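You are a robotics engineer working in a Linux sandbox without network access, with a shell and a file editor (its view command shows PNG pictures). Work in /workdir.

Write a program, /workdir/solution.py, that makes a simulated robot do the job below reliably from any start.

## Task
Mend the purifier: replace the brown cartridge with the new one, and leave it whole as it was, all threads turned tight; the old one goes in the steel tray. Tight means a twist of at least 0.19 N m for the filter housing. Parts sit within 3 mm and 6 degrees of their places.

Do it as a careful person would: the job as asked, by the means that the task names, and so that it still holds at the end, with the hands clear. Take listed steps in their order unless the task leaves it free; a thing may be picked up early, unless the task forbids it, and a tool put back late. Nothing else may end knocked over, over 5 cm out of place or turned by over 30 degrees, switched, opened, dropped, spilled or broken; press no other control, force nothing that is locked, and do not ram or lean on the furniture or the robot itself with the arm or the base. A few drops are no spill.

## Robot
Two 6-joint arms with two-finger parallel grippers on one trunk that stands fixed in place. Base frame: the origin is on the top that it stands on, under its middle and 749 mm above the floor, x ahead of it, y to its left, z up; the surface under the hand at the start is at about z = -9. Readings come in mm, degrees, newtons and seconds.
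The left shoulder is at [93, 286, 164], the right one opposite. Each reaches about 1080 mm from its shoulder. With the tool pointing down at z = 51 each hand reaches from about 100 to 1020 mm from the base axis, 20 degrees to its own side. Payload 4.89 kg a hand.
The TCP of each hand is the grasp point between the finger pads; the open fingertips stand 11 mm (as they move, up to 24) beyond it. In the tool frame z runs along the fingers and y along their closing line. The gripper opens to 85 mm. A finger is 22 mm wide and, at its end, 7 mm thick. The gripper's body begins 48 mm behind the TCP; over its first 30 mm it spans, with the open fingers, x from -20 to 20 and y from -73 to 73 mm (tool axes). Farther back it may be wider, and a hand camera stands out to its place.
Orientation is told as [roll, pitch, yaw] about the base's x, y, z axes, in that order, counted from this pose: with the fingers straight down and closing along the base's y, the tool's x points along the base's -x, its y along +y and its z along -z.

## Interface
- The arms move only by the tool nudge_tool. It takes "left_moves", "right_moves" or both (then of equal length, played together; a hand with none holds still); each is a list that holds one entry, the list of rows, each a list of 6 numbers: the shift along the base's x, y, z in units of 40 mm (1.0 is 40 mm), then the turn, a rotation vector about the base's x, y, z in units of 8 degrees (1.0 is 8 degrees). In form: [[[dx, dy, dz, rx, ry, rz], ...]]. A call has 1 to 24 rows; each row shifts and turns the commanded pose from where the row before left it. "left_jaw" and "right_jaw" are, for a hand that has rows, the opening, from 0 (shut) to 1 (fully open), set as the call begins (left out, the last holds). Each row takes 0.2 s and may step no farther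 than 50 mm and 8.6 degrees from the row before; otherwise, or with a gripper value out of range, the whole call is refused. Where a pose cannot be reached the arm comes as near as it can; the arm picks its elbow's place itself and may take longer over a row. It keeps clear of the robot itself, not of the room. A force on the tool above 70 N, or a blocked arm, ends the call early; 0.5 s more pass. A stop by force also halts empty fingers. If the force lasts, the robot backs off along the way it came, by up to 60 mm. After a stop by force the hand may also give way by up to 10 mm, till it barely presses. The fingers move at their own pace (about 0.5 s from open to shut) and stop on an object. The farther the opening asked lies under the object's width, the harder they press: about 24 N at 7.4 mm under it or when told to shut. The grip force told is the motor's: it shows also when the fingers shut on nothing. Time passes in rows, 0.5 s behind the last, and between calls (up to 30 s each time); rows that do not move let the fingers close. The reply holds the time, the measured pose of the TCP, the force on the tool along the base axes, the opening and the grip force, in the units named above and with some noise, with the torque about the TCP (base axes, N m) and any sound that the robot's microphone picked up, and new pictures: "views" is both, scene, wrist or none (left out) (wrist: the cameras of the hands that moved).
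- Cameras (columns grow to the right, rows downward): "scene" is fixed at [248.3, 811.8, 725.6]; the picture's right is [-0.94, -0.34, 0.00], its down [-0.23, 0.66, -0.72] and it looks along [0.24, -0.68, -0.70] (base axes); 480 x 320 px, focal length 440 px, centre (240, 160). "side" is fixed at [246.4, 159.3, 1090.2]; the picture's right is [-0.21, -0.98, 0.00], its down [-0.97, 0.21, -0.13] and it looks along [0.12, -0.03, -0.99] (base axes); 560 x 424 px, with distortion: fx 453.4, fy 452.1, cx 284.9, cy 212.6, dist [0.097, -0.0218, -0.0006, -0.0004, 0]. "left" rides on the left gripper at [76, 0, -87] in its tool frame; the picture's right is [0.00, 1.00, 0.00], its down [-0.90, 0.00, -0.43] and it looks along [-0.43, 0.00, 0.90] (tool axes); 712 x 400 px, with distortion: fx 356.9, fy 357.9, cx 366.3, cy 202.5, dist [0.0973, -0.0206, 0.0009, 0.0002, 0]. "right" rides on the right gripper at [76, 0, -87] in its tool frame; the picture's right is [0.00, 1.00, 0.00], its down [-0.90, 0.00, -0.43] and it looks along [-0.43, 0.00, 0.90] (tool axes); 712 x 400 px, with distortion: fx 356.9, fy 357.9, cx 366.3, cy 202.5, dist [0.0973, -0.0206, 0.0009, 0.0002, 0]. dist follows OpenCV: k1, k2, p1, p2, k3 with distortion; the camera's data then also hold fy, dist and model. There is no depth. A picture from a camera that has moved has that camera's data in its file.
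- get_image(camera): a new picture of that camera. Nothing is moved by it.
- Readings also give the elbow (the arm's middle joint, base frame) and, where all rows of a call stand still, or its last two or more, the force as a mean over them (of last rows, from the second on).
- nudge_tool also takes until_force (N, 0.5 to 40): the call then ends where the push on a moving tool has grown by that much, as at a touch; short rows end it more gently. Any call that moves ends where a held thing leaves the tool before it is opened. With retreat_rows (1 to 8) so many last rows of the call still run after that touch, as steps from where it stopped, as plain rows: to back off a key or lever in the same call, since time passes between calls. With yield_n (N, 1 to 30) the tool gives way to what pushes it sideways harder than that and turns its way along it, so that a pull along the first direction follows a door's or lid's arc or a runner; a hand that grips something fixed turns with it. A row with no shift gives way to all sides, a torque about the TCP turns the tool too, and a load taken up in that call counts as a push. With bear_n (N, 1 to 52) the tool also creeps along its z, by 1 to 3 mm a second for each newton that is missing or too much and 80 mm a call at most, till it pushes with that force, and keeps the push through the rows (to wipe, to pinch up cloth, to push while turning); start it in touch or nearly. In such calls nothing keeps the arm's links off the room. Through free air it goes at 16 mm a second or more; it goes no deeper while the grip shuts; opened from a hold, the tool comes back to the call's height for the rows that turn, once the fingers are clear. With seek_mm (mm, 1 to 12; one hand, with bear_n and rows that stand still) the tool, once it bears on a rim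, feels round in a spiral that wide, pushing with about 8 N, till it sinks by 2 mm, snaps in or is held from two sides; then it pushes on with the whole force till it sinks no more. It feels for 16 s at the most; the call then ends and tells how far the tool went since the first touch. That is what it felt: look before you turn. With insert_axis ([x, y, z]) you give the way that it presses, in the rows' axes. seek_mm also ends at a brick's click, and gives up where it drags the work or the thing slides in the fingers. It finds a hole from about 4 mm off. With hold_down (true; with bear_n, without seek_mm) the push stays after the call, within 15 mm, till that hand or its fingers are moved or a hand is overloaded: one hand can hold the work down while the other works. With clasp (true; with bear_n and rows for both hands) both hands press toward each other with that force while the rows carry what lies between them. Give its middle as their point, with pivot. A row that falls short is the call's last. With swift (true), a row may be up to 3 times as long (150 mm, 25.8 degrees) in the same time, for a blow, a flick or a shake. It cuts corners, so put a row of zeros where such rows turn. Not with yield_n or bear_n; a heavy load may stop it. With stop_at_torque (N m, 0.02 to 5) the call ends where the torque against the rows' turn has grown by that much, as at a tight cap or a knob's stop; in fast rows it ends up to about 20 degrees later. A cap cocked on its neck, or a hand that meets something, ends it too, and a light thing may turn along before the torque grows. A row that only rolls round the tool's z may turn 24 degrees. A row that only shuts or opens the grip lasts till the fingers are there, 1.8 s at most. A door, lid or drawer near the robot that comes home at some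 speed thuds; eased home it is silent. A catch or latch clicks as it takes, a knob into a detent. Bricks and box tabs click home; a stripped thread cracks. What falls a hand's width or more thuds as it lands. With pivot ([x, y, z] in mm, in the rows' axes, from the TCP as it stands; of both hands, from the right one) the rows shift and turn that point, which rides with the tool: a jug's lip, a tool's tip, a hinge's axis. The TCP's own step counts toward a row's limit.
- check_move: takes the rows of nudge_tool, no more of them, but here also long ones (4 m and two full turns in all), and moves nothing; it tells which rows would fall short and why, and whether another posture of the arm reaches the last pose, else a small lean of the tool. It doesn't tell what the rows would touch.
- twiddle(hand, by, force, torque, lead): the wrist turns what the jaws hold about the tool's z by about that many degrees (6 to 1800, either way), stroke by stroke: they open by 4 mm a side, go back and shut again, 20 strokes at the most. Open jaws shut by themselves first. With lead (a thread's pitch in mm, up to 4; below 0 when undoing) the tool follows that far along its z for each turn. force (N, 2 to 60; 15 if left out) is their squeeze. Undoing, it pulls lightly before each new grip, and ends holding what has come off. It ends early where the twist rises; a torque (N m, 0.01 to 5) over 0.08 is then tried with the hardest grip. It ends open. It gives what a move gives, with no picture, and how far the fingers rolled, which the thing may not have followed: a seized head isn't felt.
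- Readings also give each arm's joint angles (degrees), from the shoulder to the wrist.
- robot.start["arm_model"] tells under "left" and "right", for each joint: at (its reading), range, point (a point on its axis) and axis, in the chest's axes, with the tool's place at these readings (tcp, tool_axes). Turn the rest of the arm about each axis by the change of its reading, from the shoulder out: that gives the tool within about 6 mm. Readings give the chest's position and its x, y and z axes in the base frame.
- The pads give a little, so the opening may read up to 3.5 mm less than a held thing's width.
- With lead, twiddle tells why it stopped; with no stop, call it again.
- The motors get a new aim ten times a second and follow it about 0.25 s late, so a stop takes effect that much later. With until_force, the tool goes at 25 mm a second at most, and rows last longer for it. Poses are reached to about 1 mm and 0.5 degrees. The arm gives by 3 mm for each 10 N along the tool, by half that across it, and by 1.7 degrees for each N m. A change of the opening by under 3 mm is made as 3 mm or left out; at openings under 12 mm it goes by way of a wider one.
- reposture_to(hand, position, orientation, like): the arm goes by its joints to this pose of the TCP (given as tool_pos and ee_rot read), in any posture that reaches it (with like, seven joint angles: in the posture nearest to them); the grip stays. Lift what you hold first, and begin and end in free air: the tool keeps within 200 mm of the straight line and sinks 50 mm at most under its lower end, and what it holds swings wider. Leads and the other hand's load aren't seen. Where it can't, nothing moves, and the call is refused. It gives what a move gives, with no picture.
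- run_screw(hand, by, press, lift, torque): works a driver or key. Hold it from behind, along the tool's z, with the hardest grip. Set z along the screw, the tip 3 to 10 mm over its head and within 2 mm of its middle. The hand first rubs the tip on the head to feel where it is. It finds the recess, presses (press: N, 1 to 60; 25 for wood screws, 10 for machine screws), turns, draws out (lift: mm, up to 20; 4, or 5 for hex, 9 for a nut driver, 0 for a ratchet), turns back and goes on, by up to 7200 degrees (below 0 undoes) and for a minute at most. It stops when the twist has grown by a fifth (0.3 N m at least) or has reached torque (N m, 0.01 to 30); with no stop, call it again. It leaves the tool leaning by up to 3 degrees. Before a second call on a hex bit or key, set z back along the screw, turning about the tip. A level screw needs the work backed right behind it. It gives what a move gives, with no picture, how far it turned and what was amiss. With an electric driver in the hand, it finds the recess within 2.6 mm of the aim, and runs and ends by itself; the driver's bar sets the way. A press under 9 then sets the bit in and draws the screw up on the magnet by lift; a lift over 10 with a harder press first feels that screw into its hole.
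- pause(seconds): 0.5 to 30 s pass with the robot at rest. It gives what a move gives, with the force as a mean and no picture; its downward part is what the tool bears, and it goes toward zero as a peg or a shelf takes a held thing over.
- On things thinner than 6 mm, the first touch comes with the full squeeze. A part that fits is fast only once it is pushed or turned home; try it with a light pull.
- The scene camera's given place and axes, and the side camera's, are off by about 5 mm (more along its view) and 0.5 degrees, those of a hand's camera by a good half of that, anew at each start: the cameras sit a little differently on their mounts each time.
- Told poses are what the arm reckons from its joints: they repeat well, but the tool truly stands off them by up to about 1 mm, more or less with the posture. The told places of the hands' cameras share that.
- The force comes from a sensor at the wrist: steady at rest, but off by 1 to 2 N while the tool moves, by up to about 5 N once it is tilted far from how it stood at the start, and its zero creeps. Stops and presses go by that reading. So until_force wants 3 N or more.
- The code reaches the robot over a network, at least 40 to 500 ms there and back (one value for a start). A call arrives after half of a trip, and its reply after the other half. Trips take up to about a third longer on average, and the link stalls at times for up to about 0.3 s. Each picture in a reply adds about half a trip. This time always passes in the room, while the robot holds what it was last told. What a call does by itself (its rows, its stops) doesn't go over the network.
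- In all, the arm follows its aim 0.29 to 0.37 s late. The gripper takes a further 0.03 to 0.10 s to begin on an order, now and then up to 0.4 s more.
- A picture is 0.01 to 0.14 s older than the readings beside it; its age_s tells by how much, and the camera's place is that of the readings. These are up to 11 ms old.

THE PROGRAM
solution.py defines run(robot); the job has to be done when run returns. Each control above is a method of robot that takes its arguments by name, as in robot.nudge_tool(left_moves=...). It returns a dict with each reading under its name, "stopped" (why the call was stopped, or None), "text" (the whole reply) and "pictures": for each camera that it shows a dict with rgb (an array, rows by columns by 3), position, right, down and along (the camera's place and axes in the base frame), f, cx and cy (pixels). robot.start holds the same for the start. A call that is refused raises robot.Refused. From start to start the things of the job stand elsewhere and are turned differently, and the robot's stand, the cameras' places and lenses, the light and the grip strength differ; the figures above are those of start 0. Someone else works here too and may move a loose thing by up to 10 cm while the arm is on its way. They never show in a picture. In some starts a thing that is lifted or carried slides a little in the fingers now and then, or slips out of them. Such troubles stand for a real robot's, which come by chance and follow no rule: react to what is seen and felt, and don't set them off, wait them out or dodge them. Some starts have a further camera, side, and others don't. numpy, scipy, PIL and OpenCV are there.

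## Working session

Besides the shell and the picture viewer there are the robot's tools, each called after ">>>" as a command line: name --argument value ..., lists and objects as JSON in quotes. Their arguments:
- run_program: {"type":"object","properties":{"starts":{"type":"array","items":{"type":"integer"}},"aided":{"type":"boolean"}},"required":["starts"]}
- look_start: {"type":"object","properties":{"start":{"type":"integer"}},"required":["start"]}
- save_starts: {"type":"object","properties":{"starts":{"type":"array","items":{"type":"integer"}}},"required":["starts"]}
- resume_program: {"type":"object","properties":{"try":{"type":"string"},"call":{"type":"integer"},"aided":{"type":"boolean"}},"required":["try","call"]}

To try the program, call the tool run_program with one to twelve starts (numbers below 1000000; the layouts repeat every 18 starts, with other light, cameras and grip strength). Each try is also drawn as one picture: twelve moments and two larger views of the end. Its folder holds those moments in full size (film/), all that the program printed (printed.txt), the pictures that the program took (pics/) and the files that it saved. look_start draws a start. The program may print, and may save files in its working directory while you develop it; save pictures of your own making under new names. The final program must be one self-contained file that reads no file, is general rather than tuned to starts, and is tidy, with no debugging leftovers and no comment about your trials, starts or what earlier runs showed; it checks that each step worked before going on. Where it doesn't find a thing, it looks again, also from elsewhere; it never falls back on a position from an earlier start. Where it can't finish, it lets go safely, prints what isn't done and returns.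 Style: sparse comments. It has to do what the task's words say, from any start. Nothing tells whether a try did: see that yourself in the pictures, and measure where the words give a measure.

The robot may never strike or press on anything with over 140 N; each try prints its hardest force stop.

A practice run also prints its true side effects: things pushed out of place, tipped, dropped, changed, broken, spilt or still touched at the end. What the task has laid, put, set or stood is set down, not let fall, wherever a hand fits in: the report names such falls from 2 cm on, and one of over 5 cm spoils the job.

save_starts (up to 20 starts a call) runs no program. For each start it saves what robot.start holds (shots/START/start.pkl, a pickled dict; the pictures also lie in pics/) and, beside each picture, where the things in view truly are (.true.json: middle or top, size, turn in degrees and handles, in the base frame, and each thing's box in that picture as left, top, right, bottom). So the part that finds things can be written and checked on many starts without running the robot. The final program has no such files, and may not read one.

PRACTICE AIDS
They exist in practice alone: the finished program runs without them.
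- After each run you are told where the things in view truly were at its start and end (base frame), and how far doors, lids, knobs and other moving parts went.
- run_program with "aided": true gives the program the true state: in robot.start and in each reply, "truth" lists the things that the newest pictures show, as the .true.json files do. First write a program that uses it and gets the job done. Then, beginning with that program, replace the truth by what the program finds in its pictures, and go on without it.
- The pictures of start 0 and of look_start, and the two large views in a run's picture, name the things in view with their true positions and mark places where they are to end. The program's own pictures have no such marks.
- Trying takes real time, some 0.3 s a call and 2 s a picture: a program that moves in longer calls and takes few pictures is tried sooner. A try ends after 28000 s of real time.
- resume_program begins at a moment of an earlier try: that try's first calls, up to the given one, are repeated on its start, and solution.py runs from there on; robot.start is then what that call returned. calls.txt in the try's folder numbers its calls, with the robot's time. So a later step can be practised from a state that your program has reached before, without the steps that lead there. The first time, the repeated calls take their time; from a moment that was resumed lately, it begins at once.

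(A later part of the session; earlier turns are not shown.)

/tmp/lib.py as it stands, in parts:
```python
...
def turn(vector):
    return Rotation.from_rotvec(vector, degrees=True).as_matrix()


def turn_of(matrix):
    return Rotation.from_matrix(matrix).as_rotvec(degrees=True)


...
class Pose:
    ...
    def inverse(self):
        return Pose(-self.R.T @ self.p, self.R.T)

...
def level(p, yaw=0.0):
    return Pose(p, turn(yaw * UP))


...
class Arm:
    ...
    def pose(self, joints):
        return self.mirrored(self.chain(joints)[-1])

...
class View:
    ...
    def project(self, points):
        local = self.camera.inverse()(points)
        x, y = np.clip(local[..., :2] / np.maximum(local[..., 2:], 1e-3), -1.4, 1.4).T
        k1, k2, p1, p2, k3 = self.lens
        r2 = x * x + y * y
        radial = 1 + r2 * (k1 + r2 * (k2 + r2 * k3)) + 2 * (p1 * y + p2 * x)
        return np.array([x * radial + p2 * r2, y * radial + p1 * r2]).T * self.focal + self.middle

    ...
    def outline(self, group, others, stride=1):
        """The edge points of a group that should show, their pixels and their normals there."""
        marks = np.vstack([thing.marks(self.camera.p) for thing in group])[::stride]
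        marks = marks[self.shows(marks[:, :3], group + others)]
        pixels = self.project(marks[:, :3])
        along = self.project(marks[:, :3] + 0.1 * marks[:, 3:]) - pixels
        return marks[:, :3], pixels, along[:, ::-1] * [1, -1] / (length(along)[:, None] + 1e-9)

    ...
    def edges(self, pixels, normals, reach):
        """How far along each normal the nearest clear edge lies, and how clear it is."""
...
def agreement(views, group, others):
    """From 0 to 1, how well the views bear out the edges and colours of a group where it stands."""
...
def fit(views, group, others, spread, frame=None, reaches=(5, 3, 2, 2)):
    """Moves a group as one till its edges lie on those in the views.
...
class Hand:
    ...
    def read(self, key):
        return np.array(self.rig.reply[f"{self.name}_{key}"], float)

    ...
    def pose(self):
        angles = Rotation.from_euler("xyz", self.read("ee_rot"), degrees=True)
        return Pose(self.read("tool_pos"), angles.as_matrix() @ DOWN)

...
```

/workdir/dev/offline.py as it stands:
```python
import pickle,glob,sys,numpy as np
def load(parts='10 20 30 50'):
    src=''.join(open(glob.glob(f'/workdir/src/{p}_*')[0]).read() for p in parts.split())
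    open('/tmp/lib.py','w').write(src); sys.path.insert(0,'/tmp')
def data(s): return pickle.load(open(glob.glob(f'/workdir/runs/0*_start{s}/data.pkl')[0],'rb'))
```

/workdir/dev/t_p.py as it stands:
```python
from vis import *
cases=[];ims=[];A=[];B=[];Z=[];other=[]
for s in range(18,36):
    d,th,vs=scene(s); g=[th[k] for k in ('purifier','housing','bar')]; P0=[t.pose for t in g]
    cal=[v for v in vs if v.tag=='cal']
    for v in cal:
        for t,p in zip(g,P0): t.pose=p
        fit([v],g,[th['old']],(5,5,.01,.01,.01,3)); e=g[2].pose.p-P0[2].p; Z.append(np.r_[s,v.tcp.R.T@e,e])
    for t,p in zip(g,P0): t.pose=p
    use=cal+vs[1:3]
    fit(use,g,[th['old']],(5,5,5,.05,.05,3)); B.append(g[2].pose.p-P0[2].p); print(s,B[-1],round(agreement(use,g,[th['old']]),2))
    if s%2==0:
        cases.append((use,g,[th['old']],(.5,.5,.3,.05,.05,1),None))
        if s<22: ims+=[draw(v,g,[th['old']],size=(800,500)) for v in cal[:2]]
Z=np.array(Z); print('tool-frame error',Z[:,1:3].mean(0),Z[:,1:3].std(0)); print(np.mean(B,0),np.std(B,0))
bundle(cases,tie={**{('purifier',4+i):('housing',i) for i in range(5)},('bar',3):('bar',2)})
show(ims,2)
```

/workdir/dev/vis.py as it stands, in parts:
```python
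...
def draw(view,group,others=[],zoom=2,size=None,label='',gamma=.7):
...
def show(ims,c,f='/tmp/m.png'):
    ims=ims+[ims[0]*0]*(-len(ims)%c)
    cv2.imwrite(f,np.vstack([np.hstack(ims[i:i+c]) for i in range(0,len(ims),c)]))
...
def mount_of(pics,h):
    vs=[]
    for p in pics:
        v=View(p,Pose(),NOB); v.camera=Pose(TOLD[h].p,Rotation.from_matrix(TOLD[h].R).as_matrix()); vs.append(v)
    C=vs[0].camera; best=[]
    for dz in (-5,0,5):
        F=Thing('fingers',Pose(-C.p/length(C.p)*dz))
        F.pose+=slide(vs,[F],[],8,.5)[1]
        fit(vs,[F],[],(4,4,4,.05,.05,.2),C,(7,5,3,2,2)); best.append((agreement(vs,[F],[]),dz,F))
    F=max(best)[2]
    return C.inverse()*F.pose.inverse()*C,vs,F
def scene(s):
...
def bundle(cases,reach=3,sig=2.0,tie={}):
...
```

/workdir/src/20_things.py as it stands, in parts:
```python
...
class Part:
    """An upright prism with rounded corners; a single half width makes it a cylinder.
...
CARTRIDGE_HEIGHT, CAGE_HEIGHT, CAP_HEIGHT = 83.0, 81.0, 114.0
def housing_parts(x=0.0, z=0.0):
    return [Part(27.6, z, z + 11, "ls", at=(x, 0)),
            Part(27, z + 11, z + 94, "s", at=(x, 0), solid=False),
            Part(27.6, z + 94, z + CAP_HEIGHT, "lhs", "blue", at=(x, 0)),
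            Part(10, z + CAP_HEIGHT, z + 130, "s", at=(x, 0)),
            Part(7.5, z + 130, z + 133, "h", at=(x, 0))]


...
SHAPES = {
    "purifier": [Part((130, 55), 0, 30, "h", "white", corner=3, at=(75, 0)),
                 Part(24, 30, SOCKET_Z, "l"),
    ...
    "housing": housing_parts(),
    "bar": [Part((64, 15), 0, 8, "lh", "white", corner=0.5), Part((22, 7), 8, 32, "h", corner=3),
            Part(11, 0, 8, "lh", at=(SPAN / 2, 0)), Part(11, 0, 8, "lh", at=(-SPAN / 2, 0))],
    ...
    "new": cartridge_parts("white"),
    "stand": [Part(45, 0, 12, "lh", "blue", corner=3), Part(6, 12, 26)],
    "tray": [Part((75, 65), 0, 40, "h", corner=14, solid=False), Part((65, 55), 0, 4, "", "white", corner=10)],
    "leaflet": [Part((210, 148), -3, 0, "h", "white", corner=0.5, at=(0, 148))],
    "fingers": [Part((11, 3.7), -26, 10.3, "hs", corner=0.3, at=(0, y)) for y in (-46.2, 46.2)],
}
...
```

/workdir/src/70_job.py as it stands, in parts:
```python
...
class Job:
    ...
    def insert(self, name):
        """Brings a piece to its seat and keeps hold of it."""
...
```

View /tmp/m.png

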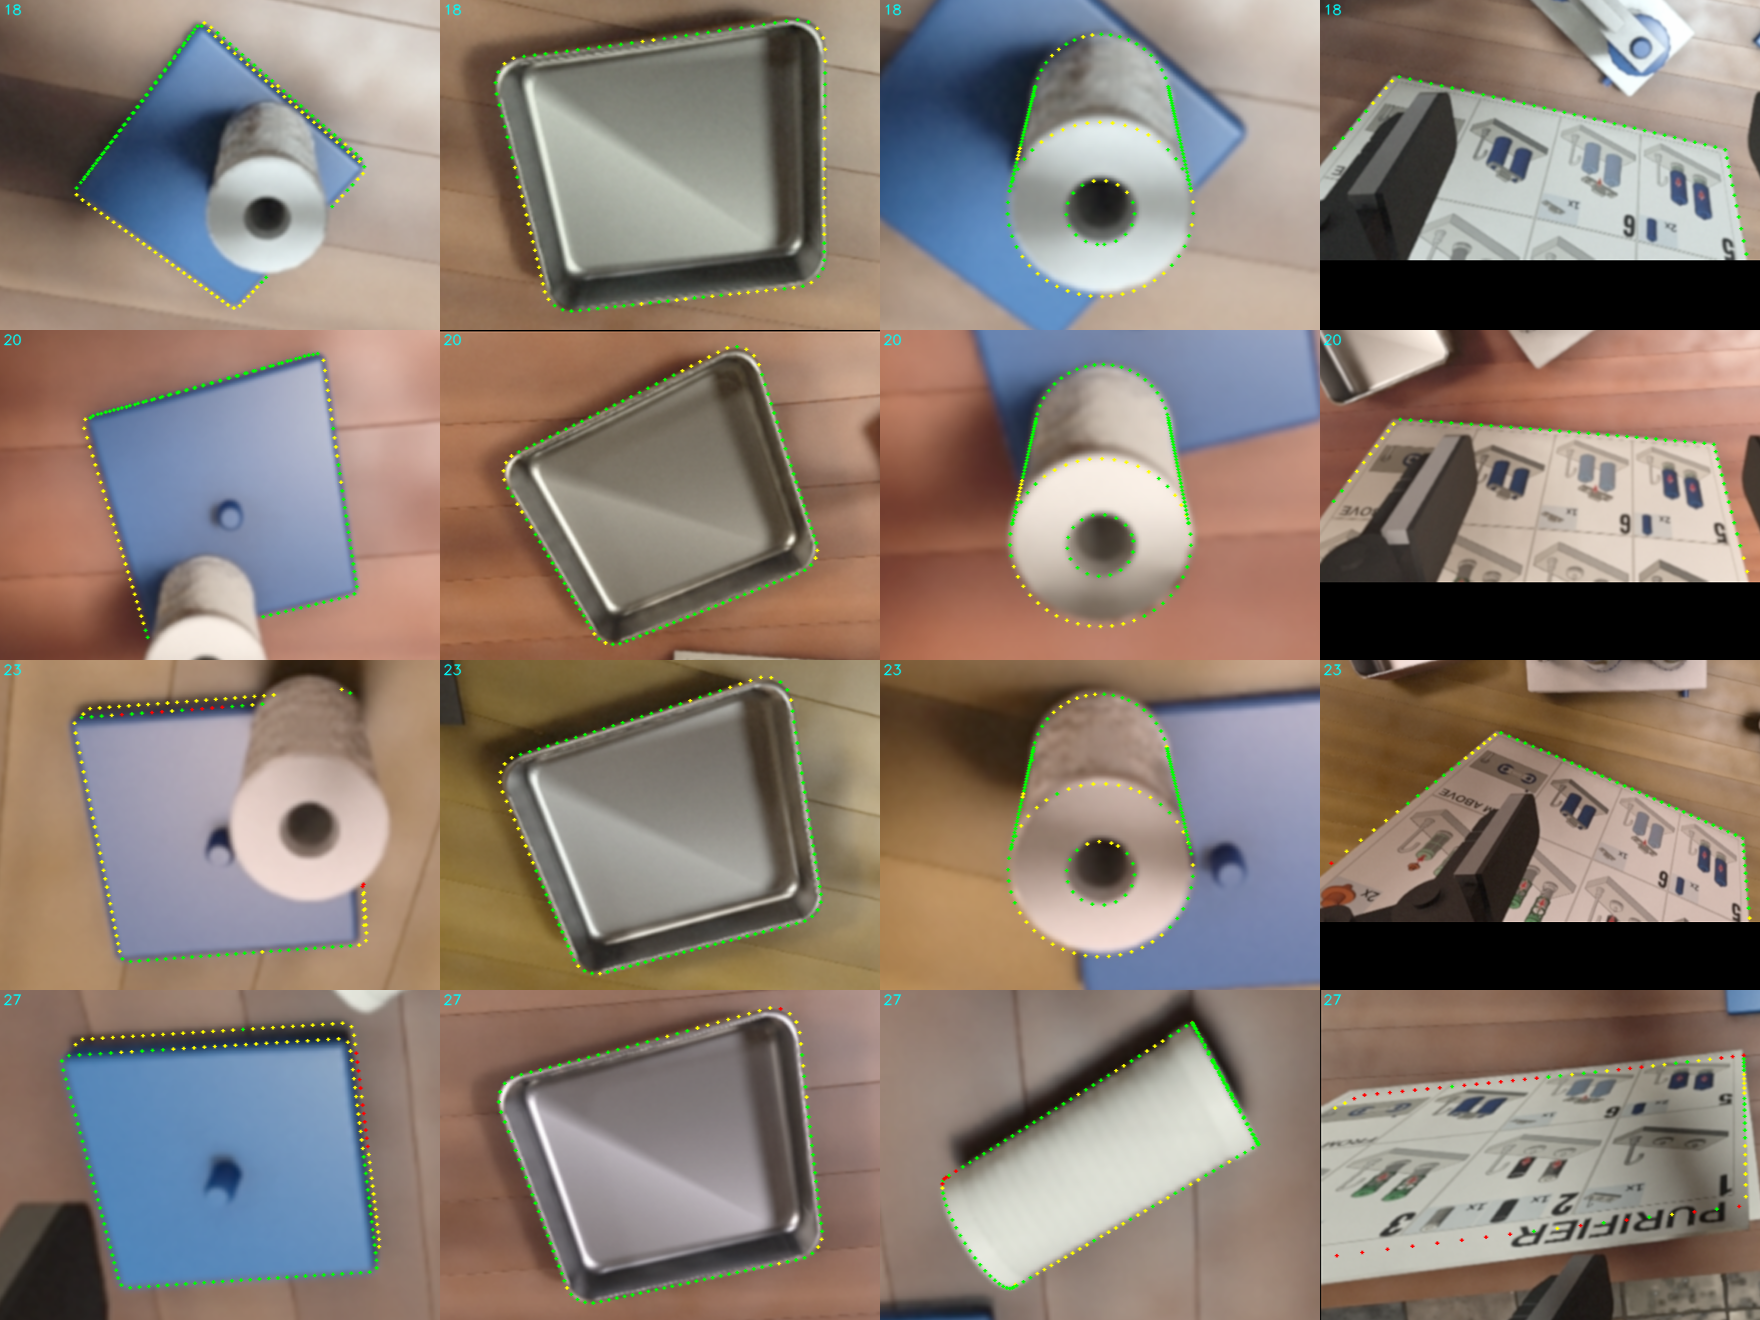

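```bash
cd /workdir/dev && python3 - <<'E'
from offline import *
for s in range(18,36):
    d=data(s);T=d['truth']; l=T['purifier leaflet']; l0=[t for t in d['start']['truth'] if t['name']=='purifier leaflet'][0]
    n0=[t['centre'] for t in d['start']['truth'] if t['name']=='new cartridge']
    print(s,l['centre'],l0['centre']==l['centre'],l.get('size'),l['yaw'],l['tilt'],l.get('foot_top_z'),[v['tag'][0] for v in d['views']].count('n'),T['new cartridge']['centre'],n0,sorted(set(T)-set(data(18)['truth'])))
print(sorted(data(18)['truth']))
E
```

```text
18 [586.0, 60.0, 124.0] True [420.0, 193.0, 265.0] -103.0 0 [-9.0, 257.0] 2 [382.0, 400.0, 45.0] [[382.0, 400.0, 45.0]] []
19 [493.0, 6.0, 124.0] True [420.0, 193.0, 265.0] -80.0 0 [-8.0, 257.0] 2 [298.0, 413.0, 10.0] [[298.0, 413.0, 10.0]] []
20 [571.0, 52.0, 123.0] True [420.0, 193.0, 265.0] -95.0 0 [-10.0, 256.0] 2 [371.0, 389.0, 44.0] [[371.0, 389.0, 44.0]] []Traceback (most recent call last):
  File "<stdin>", line 3, in <module>
IndexError: list index out of range
```

```bash
cd /workdir/dev && python3 - <<'E'
from offline import *
for s in range(18,36):
    d=data(s);T=d['truth']; l=T['purifier leaflet']; l0=[t['centre'] for t in d['start']['truth'] if t['name']=='purifier leaflet']
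    n0=[t['centre'] for t in d['start']['truth'] if t['name']=='new cartridge']
    print(s,l['centre'],l0==[l['centre']],l.get('size'),l['yaw'],[v['tag'][0] for v in d['views']].count('n'),T['new cartridge']['centre'],n0==[T['new cartridge']['centre']],sorted(set(T)-set(data(18)['truth'])))
print(sorted(data(18)['truth']))
import cv2
ims=[]
for s in range(18,36):
    d=data(s)
    for v in d['views'][:3]:
        im=cv2.resize(np.ascontiguousarray(v['pic']['rgb'][...,::-1]),(320,180),interpolation=cv2.INTER_AREA); cv2.putText(im,str(s),(3,14),0,.5,(0,0,255),1); ims.append(im)
cv2.imwrite('/tmp/m.png',np.vstack([np.hstack(ims[i:i+6]) for i in range(0,len(ims),6)]))
E
```

```text
18 [586.0, 60.0, 124.0] True [420.0, 193.0, 265.0] -103.0 2 [382.0, 400.0, 45.0] True []
19 [493.0, 6.0, 124.0] True [420.0, 193.0, 265.0] -80.0 2 [298.0, 413.0, 10.0] True []
20 [571.0, 52.0, 123.0] True [420.0, 193.0, 265.0] -95.0 2 [371.0, 389.0, 44.0] True []
21 [569.0, 184.0, 124.0] False [420.0, 193.0, 265.0] -79.0 2 [358.0, 367.0, 10.0] True []
22 [553.0, -55.0, 131.0] True [420.0, 193.0, 265.0] -86.0 0 [268.0, 454.0, 17.0] True []
23 [543.0, 48.0, 130.0] True [420.0, 193.0, 265.0] -114.0 2 [358.0, 315.0, 51.0] True []
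24 [480.0, -138.0, 127.0] True [420.0, 193.0, 265.0] -87.0 2 [198.0, 248.0, 13.0] True []
25 [492.0, 202.0, 123.0] True [420.0, 193.0, 265.0] -76.0 0 [201.0, 482.0, 9.0] True []
26 [558.0, -8.0, 128.0] True [420.0, 193.0, 265.0] -106.0 2 [534.0, 291.0, 14.0] True []
27 [540.0, 176.0, 130.0] True [420.0, 193.0, 265.0] -83.0 2 [259.0, 297.0, 16.0] True []
28 [591.0, 186.0, 124.0] True [420.0, 193.0, 265.0] -88.0 2 [354.0, 390.0, 45.0] True []
29 [513.0, 44.0, 126.0] True [420.0, 193.0, 265.0] -85.0 2 [381.0, 482.0, 13.0] True []
30 [587.0, 67.0, 125.0] True [420.0, 193.0, 265.0] -84.0 2 [381.0, 368.0, 46.0] True []
31 [526.0, -123.0, 125.0] True [420.0, 193.0, 265.0] -104.0 2 [383.0, 255.0, 46.0] True []
32 [552.0, 27.0, 127.0] True [420.0, 193.0, 265.0] -104.0 2 [468.0, 353.0, 13.0] True []
33 [549.0, -43.0, 126.0] True [420.0, 193.0, 265.0] -104.0 2 [403.0, 270.0, 47.0] True []
34 [536.0, 83.0, 131.0] True [420.0, 193.0, 265.0] -84.0 2 [356.0, 434.0, 52.0] True []
35 [586.0, 74.0, 132.0] True [420.0, 193.0, 265.0] -81.0 0 [215.0, 534.0, 18.0] True []
['brown cartridge', 'carbon block', 'filter housing', 'guard cage', 'locking bar', 'new cartridge', 'peg stand', 'purifier base', 'purifier leaflet', 'scrap', 'steel tray']
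```

View /tmp/m.png

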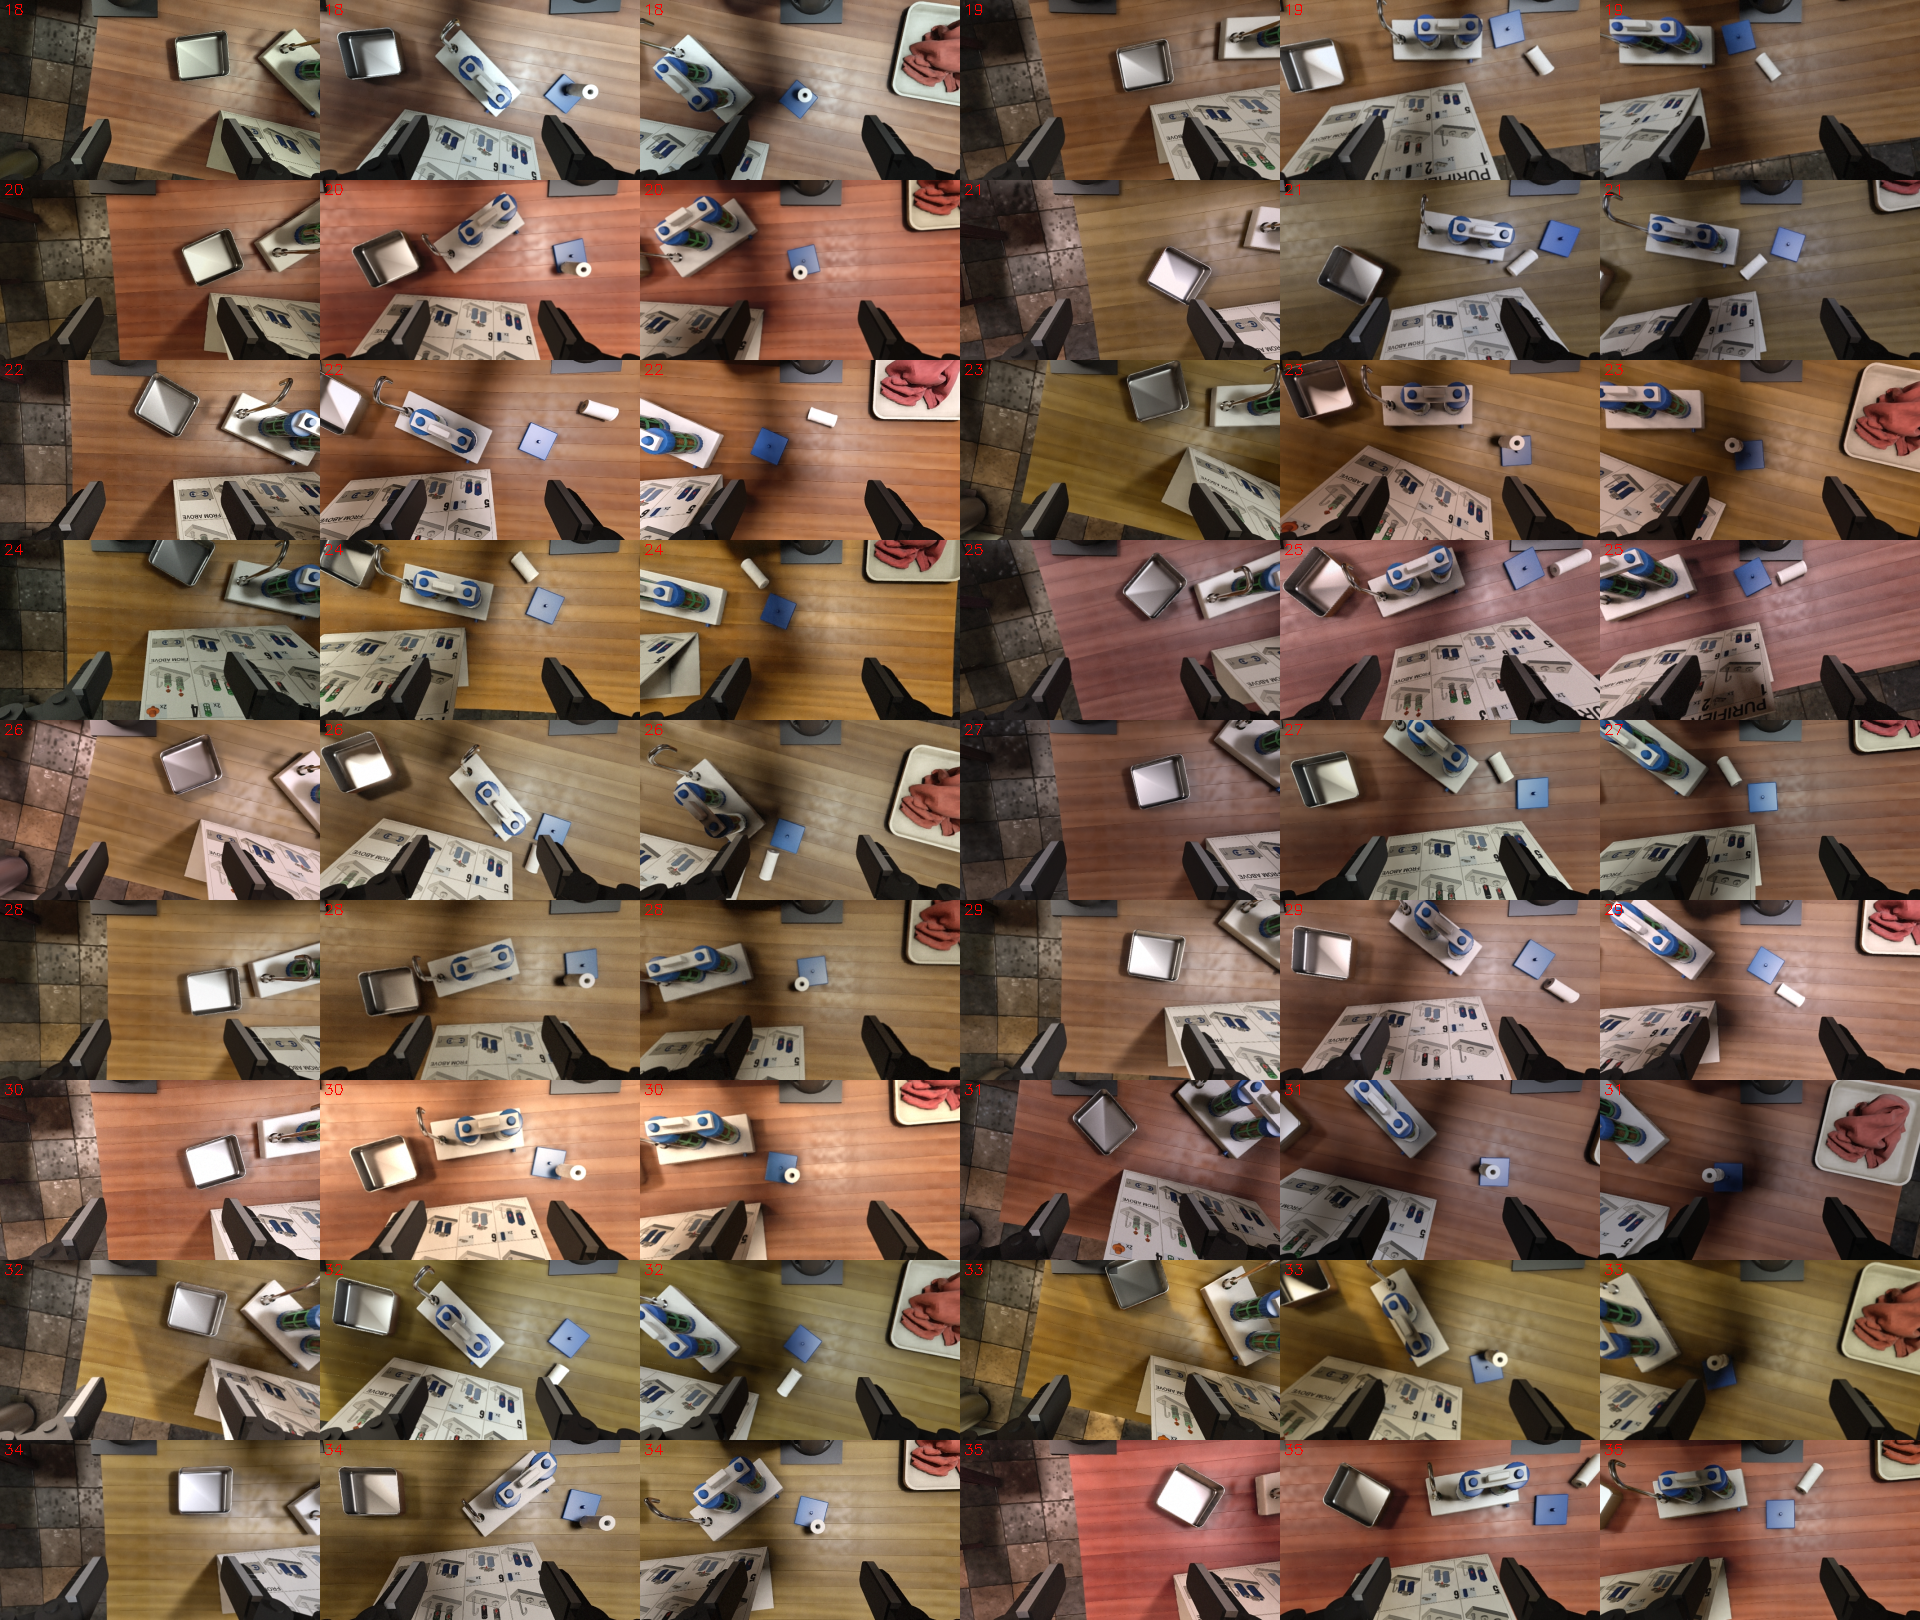

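```bash
cd /workdir && python3 - <<'E'
import re
f='src/20_things.py'; s=open(f).read()
s=s.replace('''    return [Part(27.6, z, z + 11, "ls", at=(x, 0)),
            Part(27, z + 11, z + 94, "s", at=(x, 0), solid=False),
            Part(27.6, z + 94, z + CAP_HEIGHT, "lhs", "blue", at=(x, 0)),
            Part(10, z + CAP_HEIGHT, z + 130, "s", at=(x, 0)),
            Part(7.5, z + 130, z + 133, "h", at=(x, 0))]''','''    return [Part(27.9, z, z + 11, "ls", at=(x, 0)),
            Part(27.2, z + 11, z + 95, "s", at=(x, 0), solid=False),
            Part(27.8, z + 95, z + CAP_HEIGHT, "lhs", "blue", at=(x, 0)),
            Part(10, z + CAP_HEIGHT, z + 129, "s", at=(x, 0)),
            Part(7, z + 129, z + 132.8, "h", at=(x, 0))]''')
s=s.replace('Part((130, 55), 0, 30, "h"','Part((130, 55), 0, 28.5, "h"')
s=s.replace('Part((64, 15), 0, 8,','Part((64.4, 15), 0, 8,').replace('Part((22, 7), 8, 32, "h", corner=3)','Part((21.6, 6.8), 8, 30, "h", corner=3)')
s=s.replace('Part(45, 0, 12, "lh", "blue", corner=3)','Part(44.6, 2, 11.2, "lh", "blue", corner=3)')
open(f,'w').write(s)
E
cd dev && cat > t_f4.py <<'E'
from vis import *
ims=[];cases=[]
for s in range(18,36):
    d=data(s); P=[v['pic'] for v in d['views'] if v['hand']=='left']
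    M3,v3,F3=mount_of(P[:3],'left'); M,vs,F=mount_of(P[:7],'left')
    print(s,F3.pose.p,F.pose.p,turn_of(F.pose.R),round(agreement(vs,[F],[]),2))
    cases.append((vs,[F],[],(4,4,4,.05,.05,.2),vs[0].camera))
    if s in(20,27,33): ims+=[draw(v,[F],size=(900,330),label=str(s),gamma=.5) for v in (vs[0],vs[4])]
bundle(cases,tie={('fingers',1):('fingers',0)})
show(ims,2)
E
python3 t_f4.py; python3 - <<'E'
import sys; sys.path.insert(0,'/workdir/dev')
from vis import *
for s in (18,20,27,33):
    p=data(s)['views'][1]['pic']; print({k:v for k,v in p.items() if k!='rgb'})
E
```

```text
18 [0.75 0.11 1.04] [0.74 0.09 0.98] [ 0.07 -0.   -0.14] 0.72
19 [ 1.99 -2.67 -1.15] [ 1.98 -2.67 -1.12] [-0.   -0.    0.01] 0.71
20 [-5.88 -0.98  3.95] [-5.89 -0.98  3.99] [ 0.01  0.   -0.02] 0.7
21 [-2.28 -0.47  1.6 ] [-2.28 -0.42  1.91] [-0.02  0.    0.03] 0.72
22 [ 1.32  0.11 -5.02] [ 1.32  0.12 -5.02] [-0. -0.  0.] 0.72
23 [0.49 0.29 0.08] [0.48 0.28 0.09] [ 0.03  0.   -0.06] 0.72
24 [-1.98  0.67  1.96] [-1.99  0.68  1.97] [ 0.04 -0.   -0.07] 0.73
25 [ 4.87 -3.53 -5.1 ] [ 4.86 -3.52 -5.11] [-0.04  0.    0.08] 0.71
26 [-2.91 -1.87  6.82] [-2.92 -1.86  6.87] [-0.02 -0.    0.04] 0.72
27 [-0.24 -1.65  1.6 ] [-0.26 -1.66  1.62] [ 0.07 -0.   -0.12] 0.73
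28 [-1.48  1.09  3.97] [-1.49  1.09  3.98] [ 0.01 -0.   -0.02] 0.72
29 [-2.15 -0.88  3.64] [-2.16 -0.87  3.64] [ 0.02 -0.   -0.04] 0.73
30 [ 2.06  1.07 -6.94] [ 2.05  1.07 -6.94] [ 0.08 -0.   -0.14] 0.69
31 [ 0.08  0.41 -0.31] [ 0.08  0.41 -0.3 ] [ 0.03  0.   -0.05] 0.73
32 [-3.61 -2.87  4.8 ] [-3.61 -2.78  5.26] [-0.08  0.    0.16] 0.73
33 [ 1.62  3.97 -3.67] [ 1.63  3.95 -3.73] [ 0.01 -0.   -0.02] 0.52
34 [-3.39 -1.52 -0.45] [-3.4  -1.51 -0.49] [-0.01 -0.    0.02] 0.72
35 [-2.98 -0.12  3.83] [-2.99 -0.1   3.82] [-0.07  0.    0.13] 0.72
('fingers', 0) x -0.59 y +0.09 at +0.78 h +1.29  | hits h 0.57(3150) s 0.88(7098)
{'position': array([338.3, 130.1, 508.1]), 'right': array([-0.,  1., -0.]), 'down': array([1.  , 0.  , 0.09]), 'along': array([ 0.09, -0.  , -1.  ]), 'f': 356.9, 'cx': 366.3, 'cy': 202.5, 'fy': 357.9, 'dist': array([ 0.1 , -0.02,  0.  ,  0.  ,  0.  ]), 'model': 'radial', 'age_s': 0.018}
{'position': array([337.6, 129. , 508.3]), 'right': array([ 0.,  1., -0.]), 'down': array([ 1. , -0. ,  0.1]), 'along': array([ 0.1, -0. , -1. ]), 'f': 356.9, 'cx': 366.3, 'cy': 202.5, 'fy': 357.9, 'dist': array([ 0.1 , -0.02,  0.  ,  0.  ,  0.  ]), 'model': 'radial', 'age_s': 0.077}
{'position': array([337.5, 128.9, 507.9]), 'right': array([-0.,  1.,  0.]), 'down': array([1. , 0. , 0.1]), 'along': array([ 0.1,  0. , -1. ]), 'f': 356.9, 'cx': 366.3, 'cy': 202.5, 'fy': 357.9, 'dist': array([ 0.1 , -0.02,  0.  ,  0.  ,  0.  ]), 'model': 'radial', 'age_s': 0.04}
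{'position': array([337.3, 130.2, 508. ]), 'right': array([-0.,  1., -0.]), 'down': array([0.99, 0.  , 0.1 ]), 'along': array([ 0.1 ,  0.  , -0.99]), 'f': 356.9, 'cx': 366.3, 'cy': 202.5, 'fy': 357.9, 'dist': array([ 0.1 , -0.02,  0.  ,  0.  ,  0.  ]), 'model': 'radial', 'age_s': 0.045}
```

View /tmp/m.png

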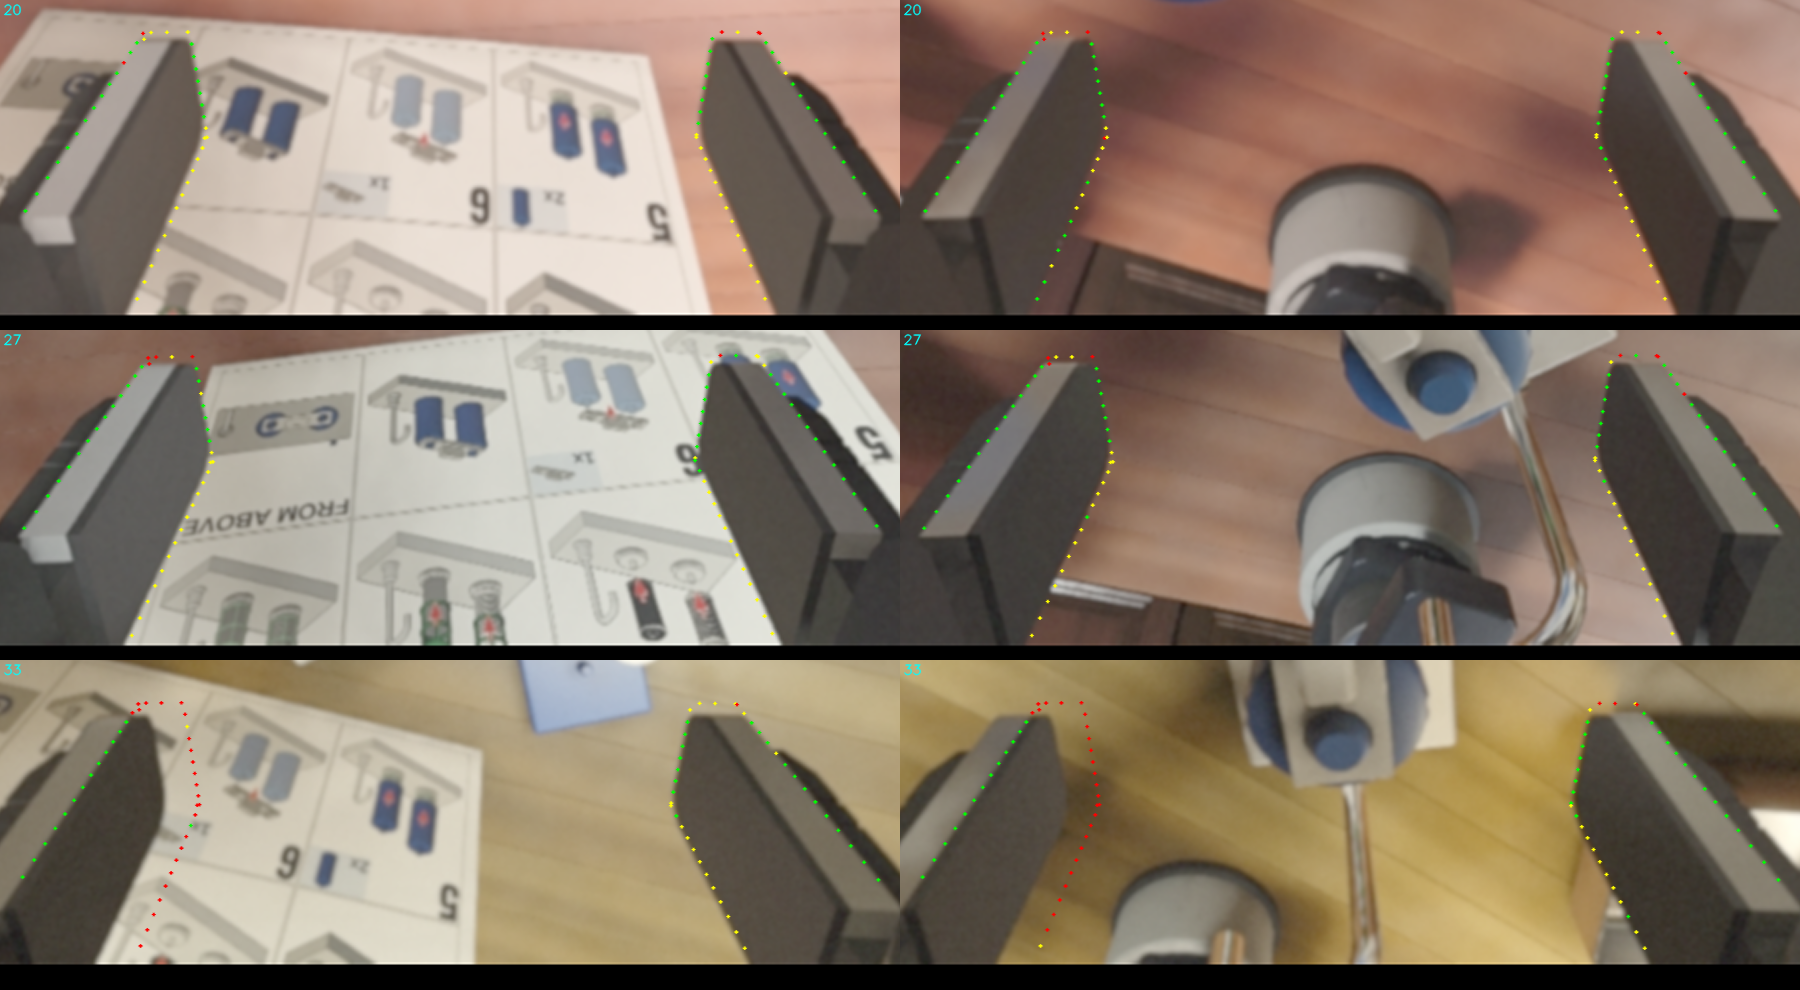

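```bash
cd /workdir && sed -i 's/Part((11, 3.7), -26, 10.3, "hs", corner=0.3, at=(0, y)) for y in (-46.2, 46.2)/Part((10.2, 3.7), -24, 10.3, "hs", corner=0.3, at=(0, y)) for y in (-46.4, 46.4)/' src/20_things.py && cd dev && sed -i 's/for dz in (-5,0,5):/for dz in range(-15,16,3):/' vis.py && python3 t_f4.py | tail -19 && python3 t_p.py
```

```text
18 [1.19 0.09 1.54] [1.2  0.08 1.47] [ 0.06 -0.   -0.11] 0.75
19 [ 2.46 -2.7  -0.69] [ 2.45 -2.68 -0.66] [-0.   -0.    0.01] 0.73
20 [-5.48 -0.99  4.48] [-5.48 -0.99  4.49] [ 0.01 -0.   -0.02] 0.73
21 [-1.84 -0.39  2.59] [-1.83 -0.37  2.59] [-0.05 -0.    0.09] 0.74
22 [ 1.82  0.11 -4.58] [ 1.81  0.12 -4.59] [-0.01 -0.    0.01] 0.73
23 [0.97 0.29 0.52] [0.97 0.28 0.55] [ 0.03 -0.   -0.06] 0.74
24 [-1.52  0.67  2.41] [-1.53  0.68  2.44] [ 0.03 -0.   -0.06] 0.76
25 [ 5.39 -3.54 -4.66] [ 5.37 -3.53 -4.67] [-0.04  0.    0.08] 0.68
26 [-2.53 -1.89  7.25] [-2.52 -1.88  7.37] [-0.03 -0.    0.05] 0.74
27 [ 0.21 -1.68  2.08] [ 0.19 -1.69  2.11] [ 0.05 -0.   -0.1 ] 0.75
28 [-1.18  1.05  3.07] [-1.25  1.16  3.89] [-0.04 -0.    0.07] 0.78
29 [-1.77 -0.9   4.08] [-1.82 -0.91  4.11] [-0.01 -0.    0.02] 0.73
30 [ 2.55  1.07 -6.53] [ 2.55  1.07 -6.54] [ 0.07 -0.   -0.12] 0.71
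31 [0.57 0.41 0.14] [0.57 0.41 0.17] [ 0.03 -0.   -0.05] 0.75
32 [-3.17 -2.87  5.34] [-3.17 -2.79  5.7 ] [-0.09 -0.    0.17] 0.75
33 [ 5.49  1.1  -9.11] [ 5.48  1.1  -9.1 ] [ 0.05 -0.   -0.09] 0.73
34 [-2.91 -1.51 -0.03] [-2.92 -1.51 -0.03] [-0.02 -0.    0.03] 0.74
35 [-2.56 -0.18  3.87] [-2.55 -0.09  4.28] [-0.05  0.    0.1 ] 0.74
('fingers', 0) x -0.15 y +0.51 at +0.72 h +0.41  | hits h 0.70(3024) s 0.89(6874)
18 [-0.35 -0.5   1.36] 0.74
19 [ 0.24 -0.53  0.06] 0.67
20 [-0.58 -1.09  2.01] 0.68
21 [ 0.83 -0.72  1.14] 0.73
22 [ 0.08 -0.26  1.79] 0.74
23 [ 0.12 -0.18  0.8 ] 0.74
24 [-0.43 -0.63  0.84] 0.74
25 [-0.62  0.26 -0.29] 0.7
26 [0.58 0.02 0.75] 0.76
27 [-0.77  0.72  2.75] 0.62
28 [-0.91  0.37 -0.91] 0.73
29 [0.04 0.08 1.33] 0.69
30 [-0.13 -0.15  1.35] 0.66
31 [-0.68  0.24  0.65] 0.73
32 [-0.74  0.16 -0.  ] 0.66
33 [-0.06  0.09  0.92] 0.77
34 [0.53 0.72 0.94] 0.74
35 [-0.05  0.02  0.2 ] 0.71
tool-frame error [-0.17 -0.15] [0.59 0.54]
[-0.16 -0.08  0.87] [0.49 0.47 0.85]
('bar', 0) x -0.26 y +0.05 l +0.37 h +0.54  | hits l 0.67(2871) h 0.72(5474)
('bar', 1) x +0.04 y -0.16 h -0.41  | hits h 0.60(2225)
('bar', 2) r -0.92 at +0.09 h +0.87  | hits h 0.77(2511)
('housing', 0) r +0.22 l +0.85  | hits l 0.51(2835) s 0.52(648)
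('housing', 1) r +0.22  | hits s 0.50(4842)
('housing', 2) r +0.03 l +0.51 h -0.26  | hits l 0.54(2408) h 0.62(5883) s 0.55(1187)
('housing', 3) r +0.09  | hits s 0.86(416)
('housing', 4) r -0.37 h -0.18  | hits h 0.61(1890)
('purifier', 0) x -0.14 y -0.12 atx +0.26 aty +0.02 h -0.06  | hits h 0.72(4006)
```

```bash
cd /workdir && sed -i 's/Part((10.2, 3.7), -24, 10.3, "hs", corner=0.3, at=(0, y)) for y in (-46.4, 46.4)/Part((10, 4.1), -24, 9.7, "hs", corner=0.3, at=(0, y)) for y in (-46.7, 46.7)/' src/20_things.py && cd dev && python3 t_f4.py | tail -19 | awk '{print $NF}' | tr '\n' ' '; python3 t_f4.py | tail -1 && python3 t_p.py | head -20
```

```text
0.83 0.81 0.83 0.82 0.83 0.84 0.83 0.81 0.83 0.84 0.82 0.83 0.83 0.84 0.84 0.81 0.83 0.82 0.97(6370) ('fingers', 0) x +0.04 y +0.23 at +0.88 h +1.32  | hits h 0.86(3024) s 0.97(6370)
18 [-0.51 -0.42  0.17] 0.65
19 [ 0.02 -0.65 -0.48] 0.7
20 [-0.82 -1.36  1.83] 0.58
21 [ 0.65 -0.39  0.28] 0.66
22 [-0.2  -0.4   0.94] 0.76
23 [-0.18 -0.32  0.41] 0.63
24 [-0.89 -0.82  0.52] 0.65
25 [-1.02  0.18 -0.18] 0.62
26 [0.33 0.03 0.43] 0.74
27 [-1.17  0.52  1.92] 0.55
28 [-0.97  0.33  0.13] 0.7
29 [-0.28 -0.04  0.54] 0.76
30 [-0.26 -0.42  0.  ] 0.61
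31 [-0.94  0.03 -0.04] 0.67
32 [-0.97  0.09 -0.81] 0.62
33 [-0.31 -0.03  0.76] 0.74
34 [0.31 0.76 0.1 ] 0.78
35 [-0.3  -0.15  0.25] 0.65
tool-frame error [ 0.39 -0.19] [0.55 0.55]
[-0.42 -0.17  0.38] [0.52 0.48 0.67]
```

```bash
cd /workdir/dev && cat > t_b.py <<'E'
from vis import *
from scipy.optimize import least_squares
out=[]
for s in range(18,36):
    d,th,vs=scene(s); vs=[v for v in vs if v.h=='left']
    G=[[th[k] for k in ('purifier','housing','bar')],[th['stand']],[th['tray']]]
    for g in G: fit(vs,g,[t for t in th.values() if t not in g],(1,1,.3,.05,.05,1))
    M,fv,F=mount_of([v['pic'] for v in d['views'] if v['hand']=='left'][:3],'left')
    obs=[]
    for v in vs:
        for gi,g in enumerate(G):
            P,px,n=v.outline(g,[t for t in th.values() if t not in g])
            if len(P): o,c=v.edges(px,n,4); obs.append((v,v.camera,gi,P,px+o[:,None]*n,n,c))
    for v in fv:
        P,px,n=v.outline([F],[]); o,c=v.edges(px,n,3); obs.append((v,v.camera*M,None,F.pose.inverse()(P),px+o[:,None]*n,n,c))
    f0=vs[0].focal.copy()
    def res(x):
        r=[x[:3]/5,x[3:6]/1,x[6:7]/2,x[7:]/np.tile([2,2,.4,1],3)*3]
        for v,C,gi,P,q,n,c in obs:
            v.camera=C*Pose(x[:3],turn(x[3:6])); v.focal=f0*(1+x[6]/100)
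            if gi is not None: y=x[7+4*gi:]; o=G[gi][0].centre; P=level(o+y[:3],y[3])(P-o)
            r.append(((v.project(P)-q)*n).sum(1)*c)
        return np.concatenate(r)
    r=least_squares(res,np.zeros(19),loss='cauchy',f_scale=1); out.append(r.x[:7])
    print(s,r.x[:7],np.median(abs(res(r.x*0))).round(2),np.median(abs(res(r.x))).round(2))
print(np.mean(out,0),np.std(out,0))
E
time python3 t_b.py
```

```text
18 [-0.29 -0.19 -0.48 -0.17  0.17  0.06  0.5 ] 0.82 0.49
19 [ 0.51  0.13  0.1   0.03 -0.16  0.22  0.11] 0.71 0.57
20 [-0.41 -0.41  0.55 -0.24  0.16 -0.05  0.04] 0.99 0.56
21 [ 0.01 -0.22  0.64 -0.15 -0.03 -0.15 -0.21] 0.79 0.63
22 [-0.53  0.28 -0.55  0.08  0.22 -0.07  0.48] 0.71 0.53
23 [-0.08 -0.21 -0.29 -0.17  0.06  0.13  0.57] 0.86 0.57
24 [ 0.09 -0.19 -0.25 -0.23  0.01  0.08  0.35] 0.86 0.51
25 [ 0.64 -0.56  0.17 -0.34 -0.23  0.25  0.16] 0.98 0.6
26 [ 0.34  0.   -0.21 -0.06 -0.13  0.13  0.31] 0.63 0.5
27 [-0.71 -0.48  0.33 -0.31  0.28 -0.28 -0.1 ] 1.18 0.7
28 [ 0.4  -0.12 -0.2  -0.13 -0.12  0.13  0.38] 0.67 0.52
29 [-0.32  0.35 -0.15  0.15  0.14 -0.01  0.19] 0.78 0.55
30 [-0.76  0.14 -0.24  0.05  0.33 -0.09  0.64] 0.96 0.57
31 [-0.11 -0.4   0.02 -0.26  0.08  0.05  0.2 ] 0.82 0.56
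32 [ 0.2  -0.32  0.04 -0.22 -0.13 -0.15  0.05] 0.99 0.55
33 [ 0.13 -0.38  0.31 -0.18 -0.01  0.1   0.08] 0.7 0.55
34 [ 0.55 -0.12  0.78 -0.04 -0.17  0.09 -0.07] 0.64 0.55
35 [-0.04 -0.18 -0.21 -0.18 -0.04 -0.13  0.34] 0.86 0.56
[-0.02 -0.16  0.02 -0.13  0.02  0.02  0.22] [0.41 0.25 0.37 0.13 0.16 0.14 0.23]
real	0m24.809s
user	0m36.211s
sys	0m0.204s
```

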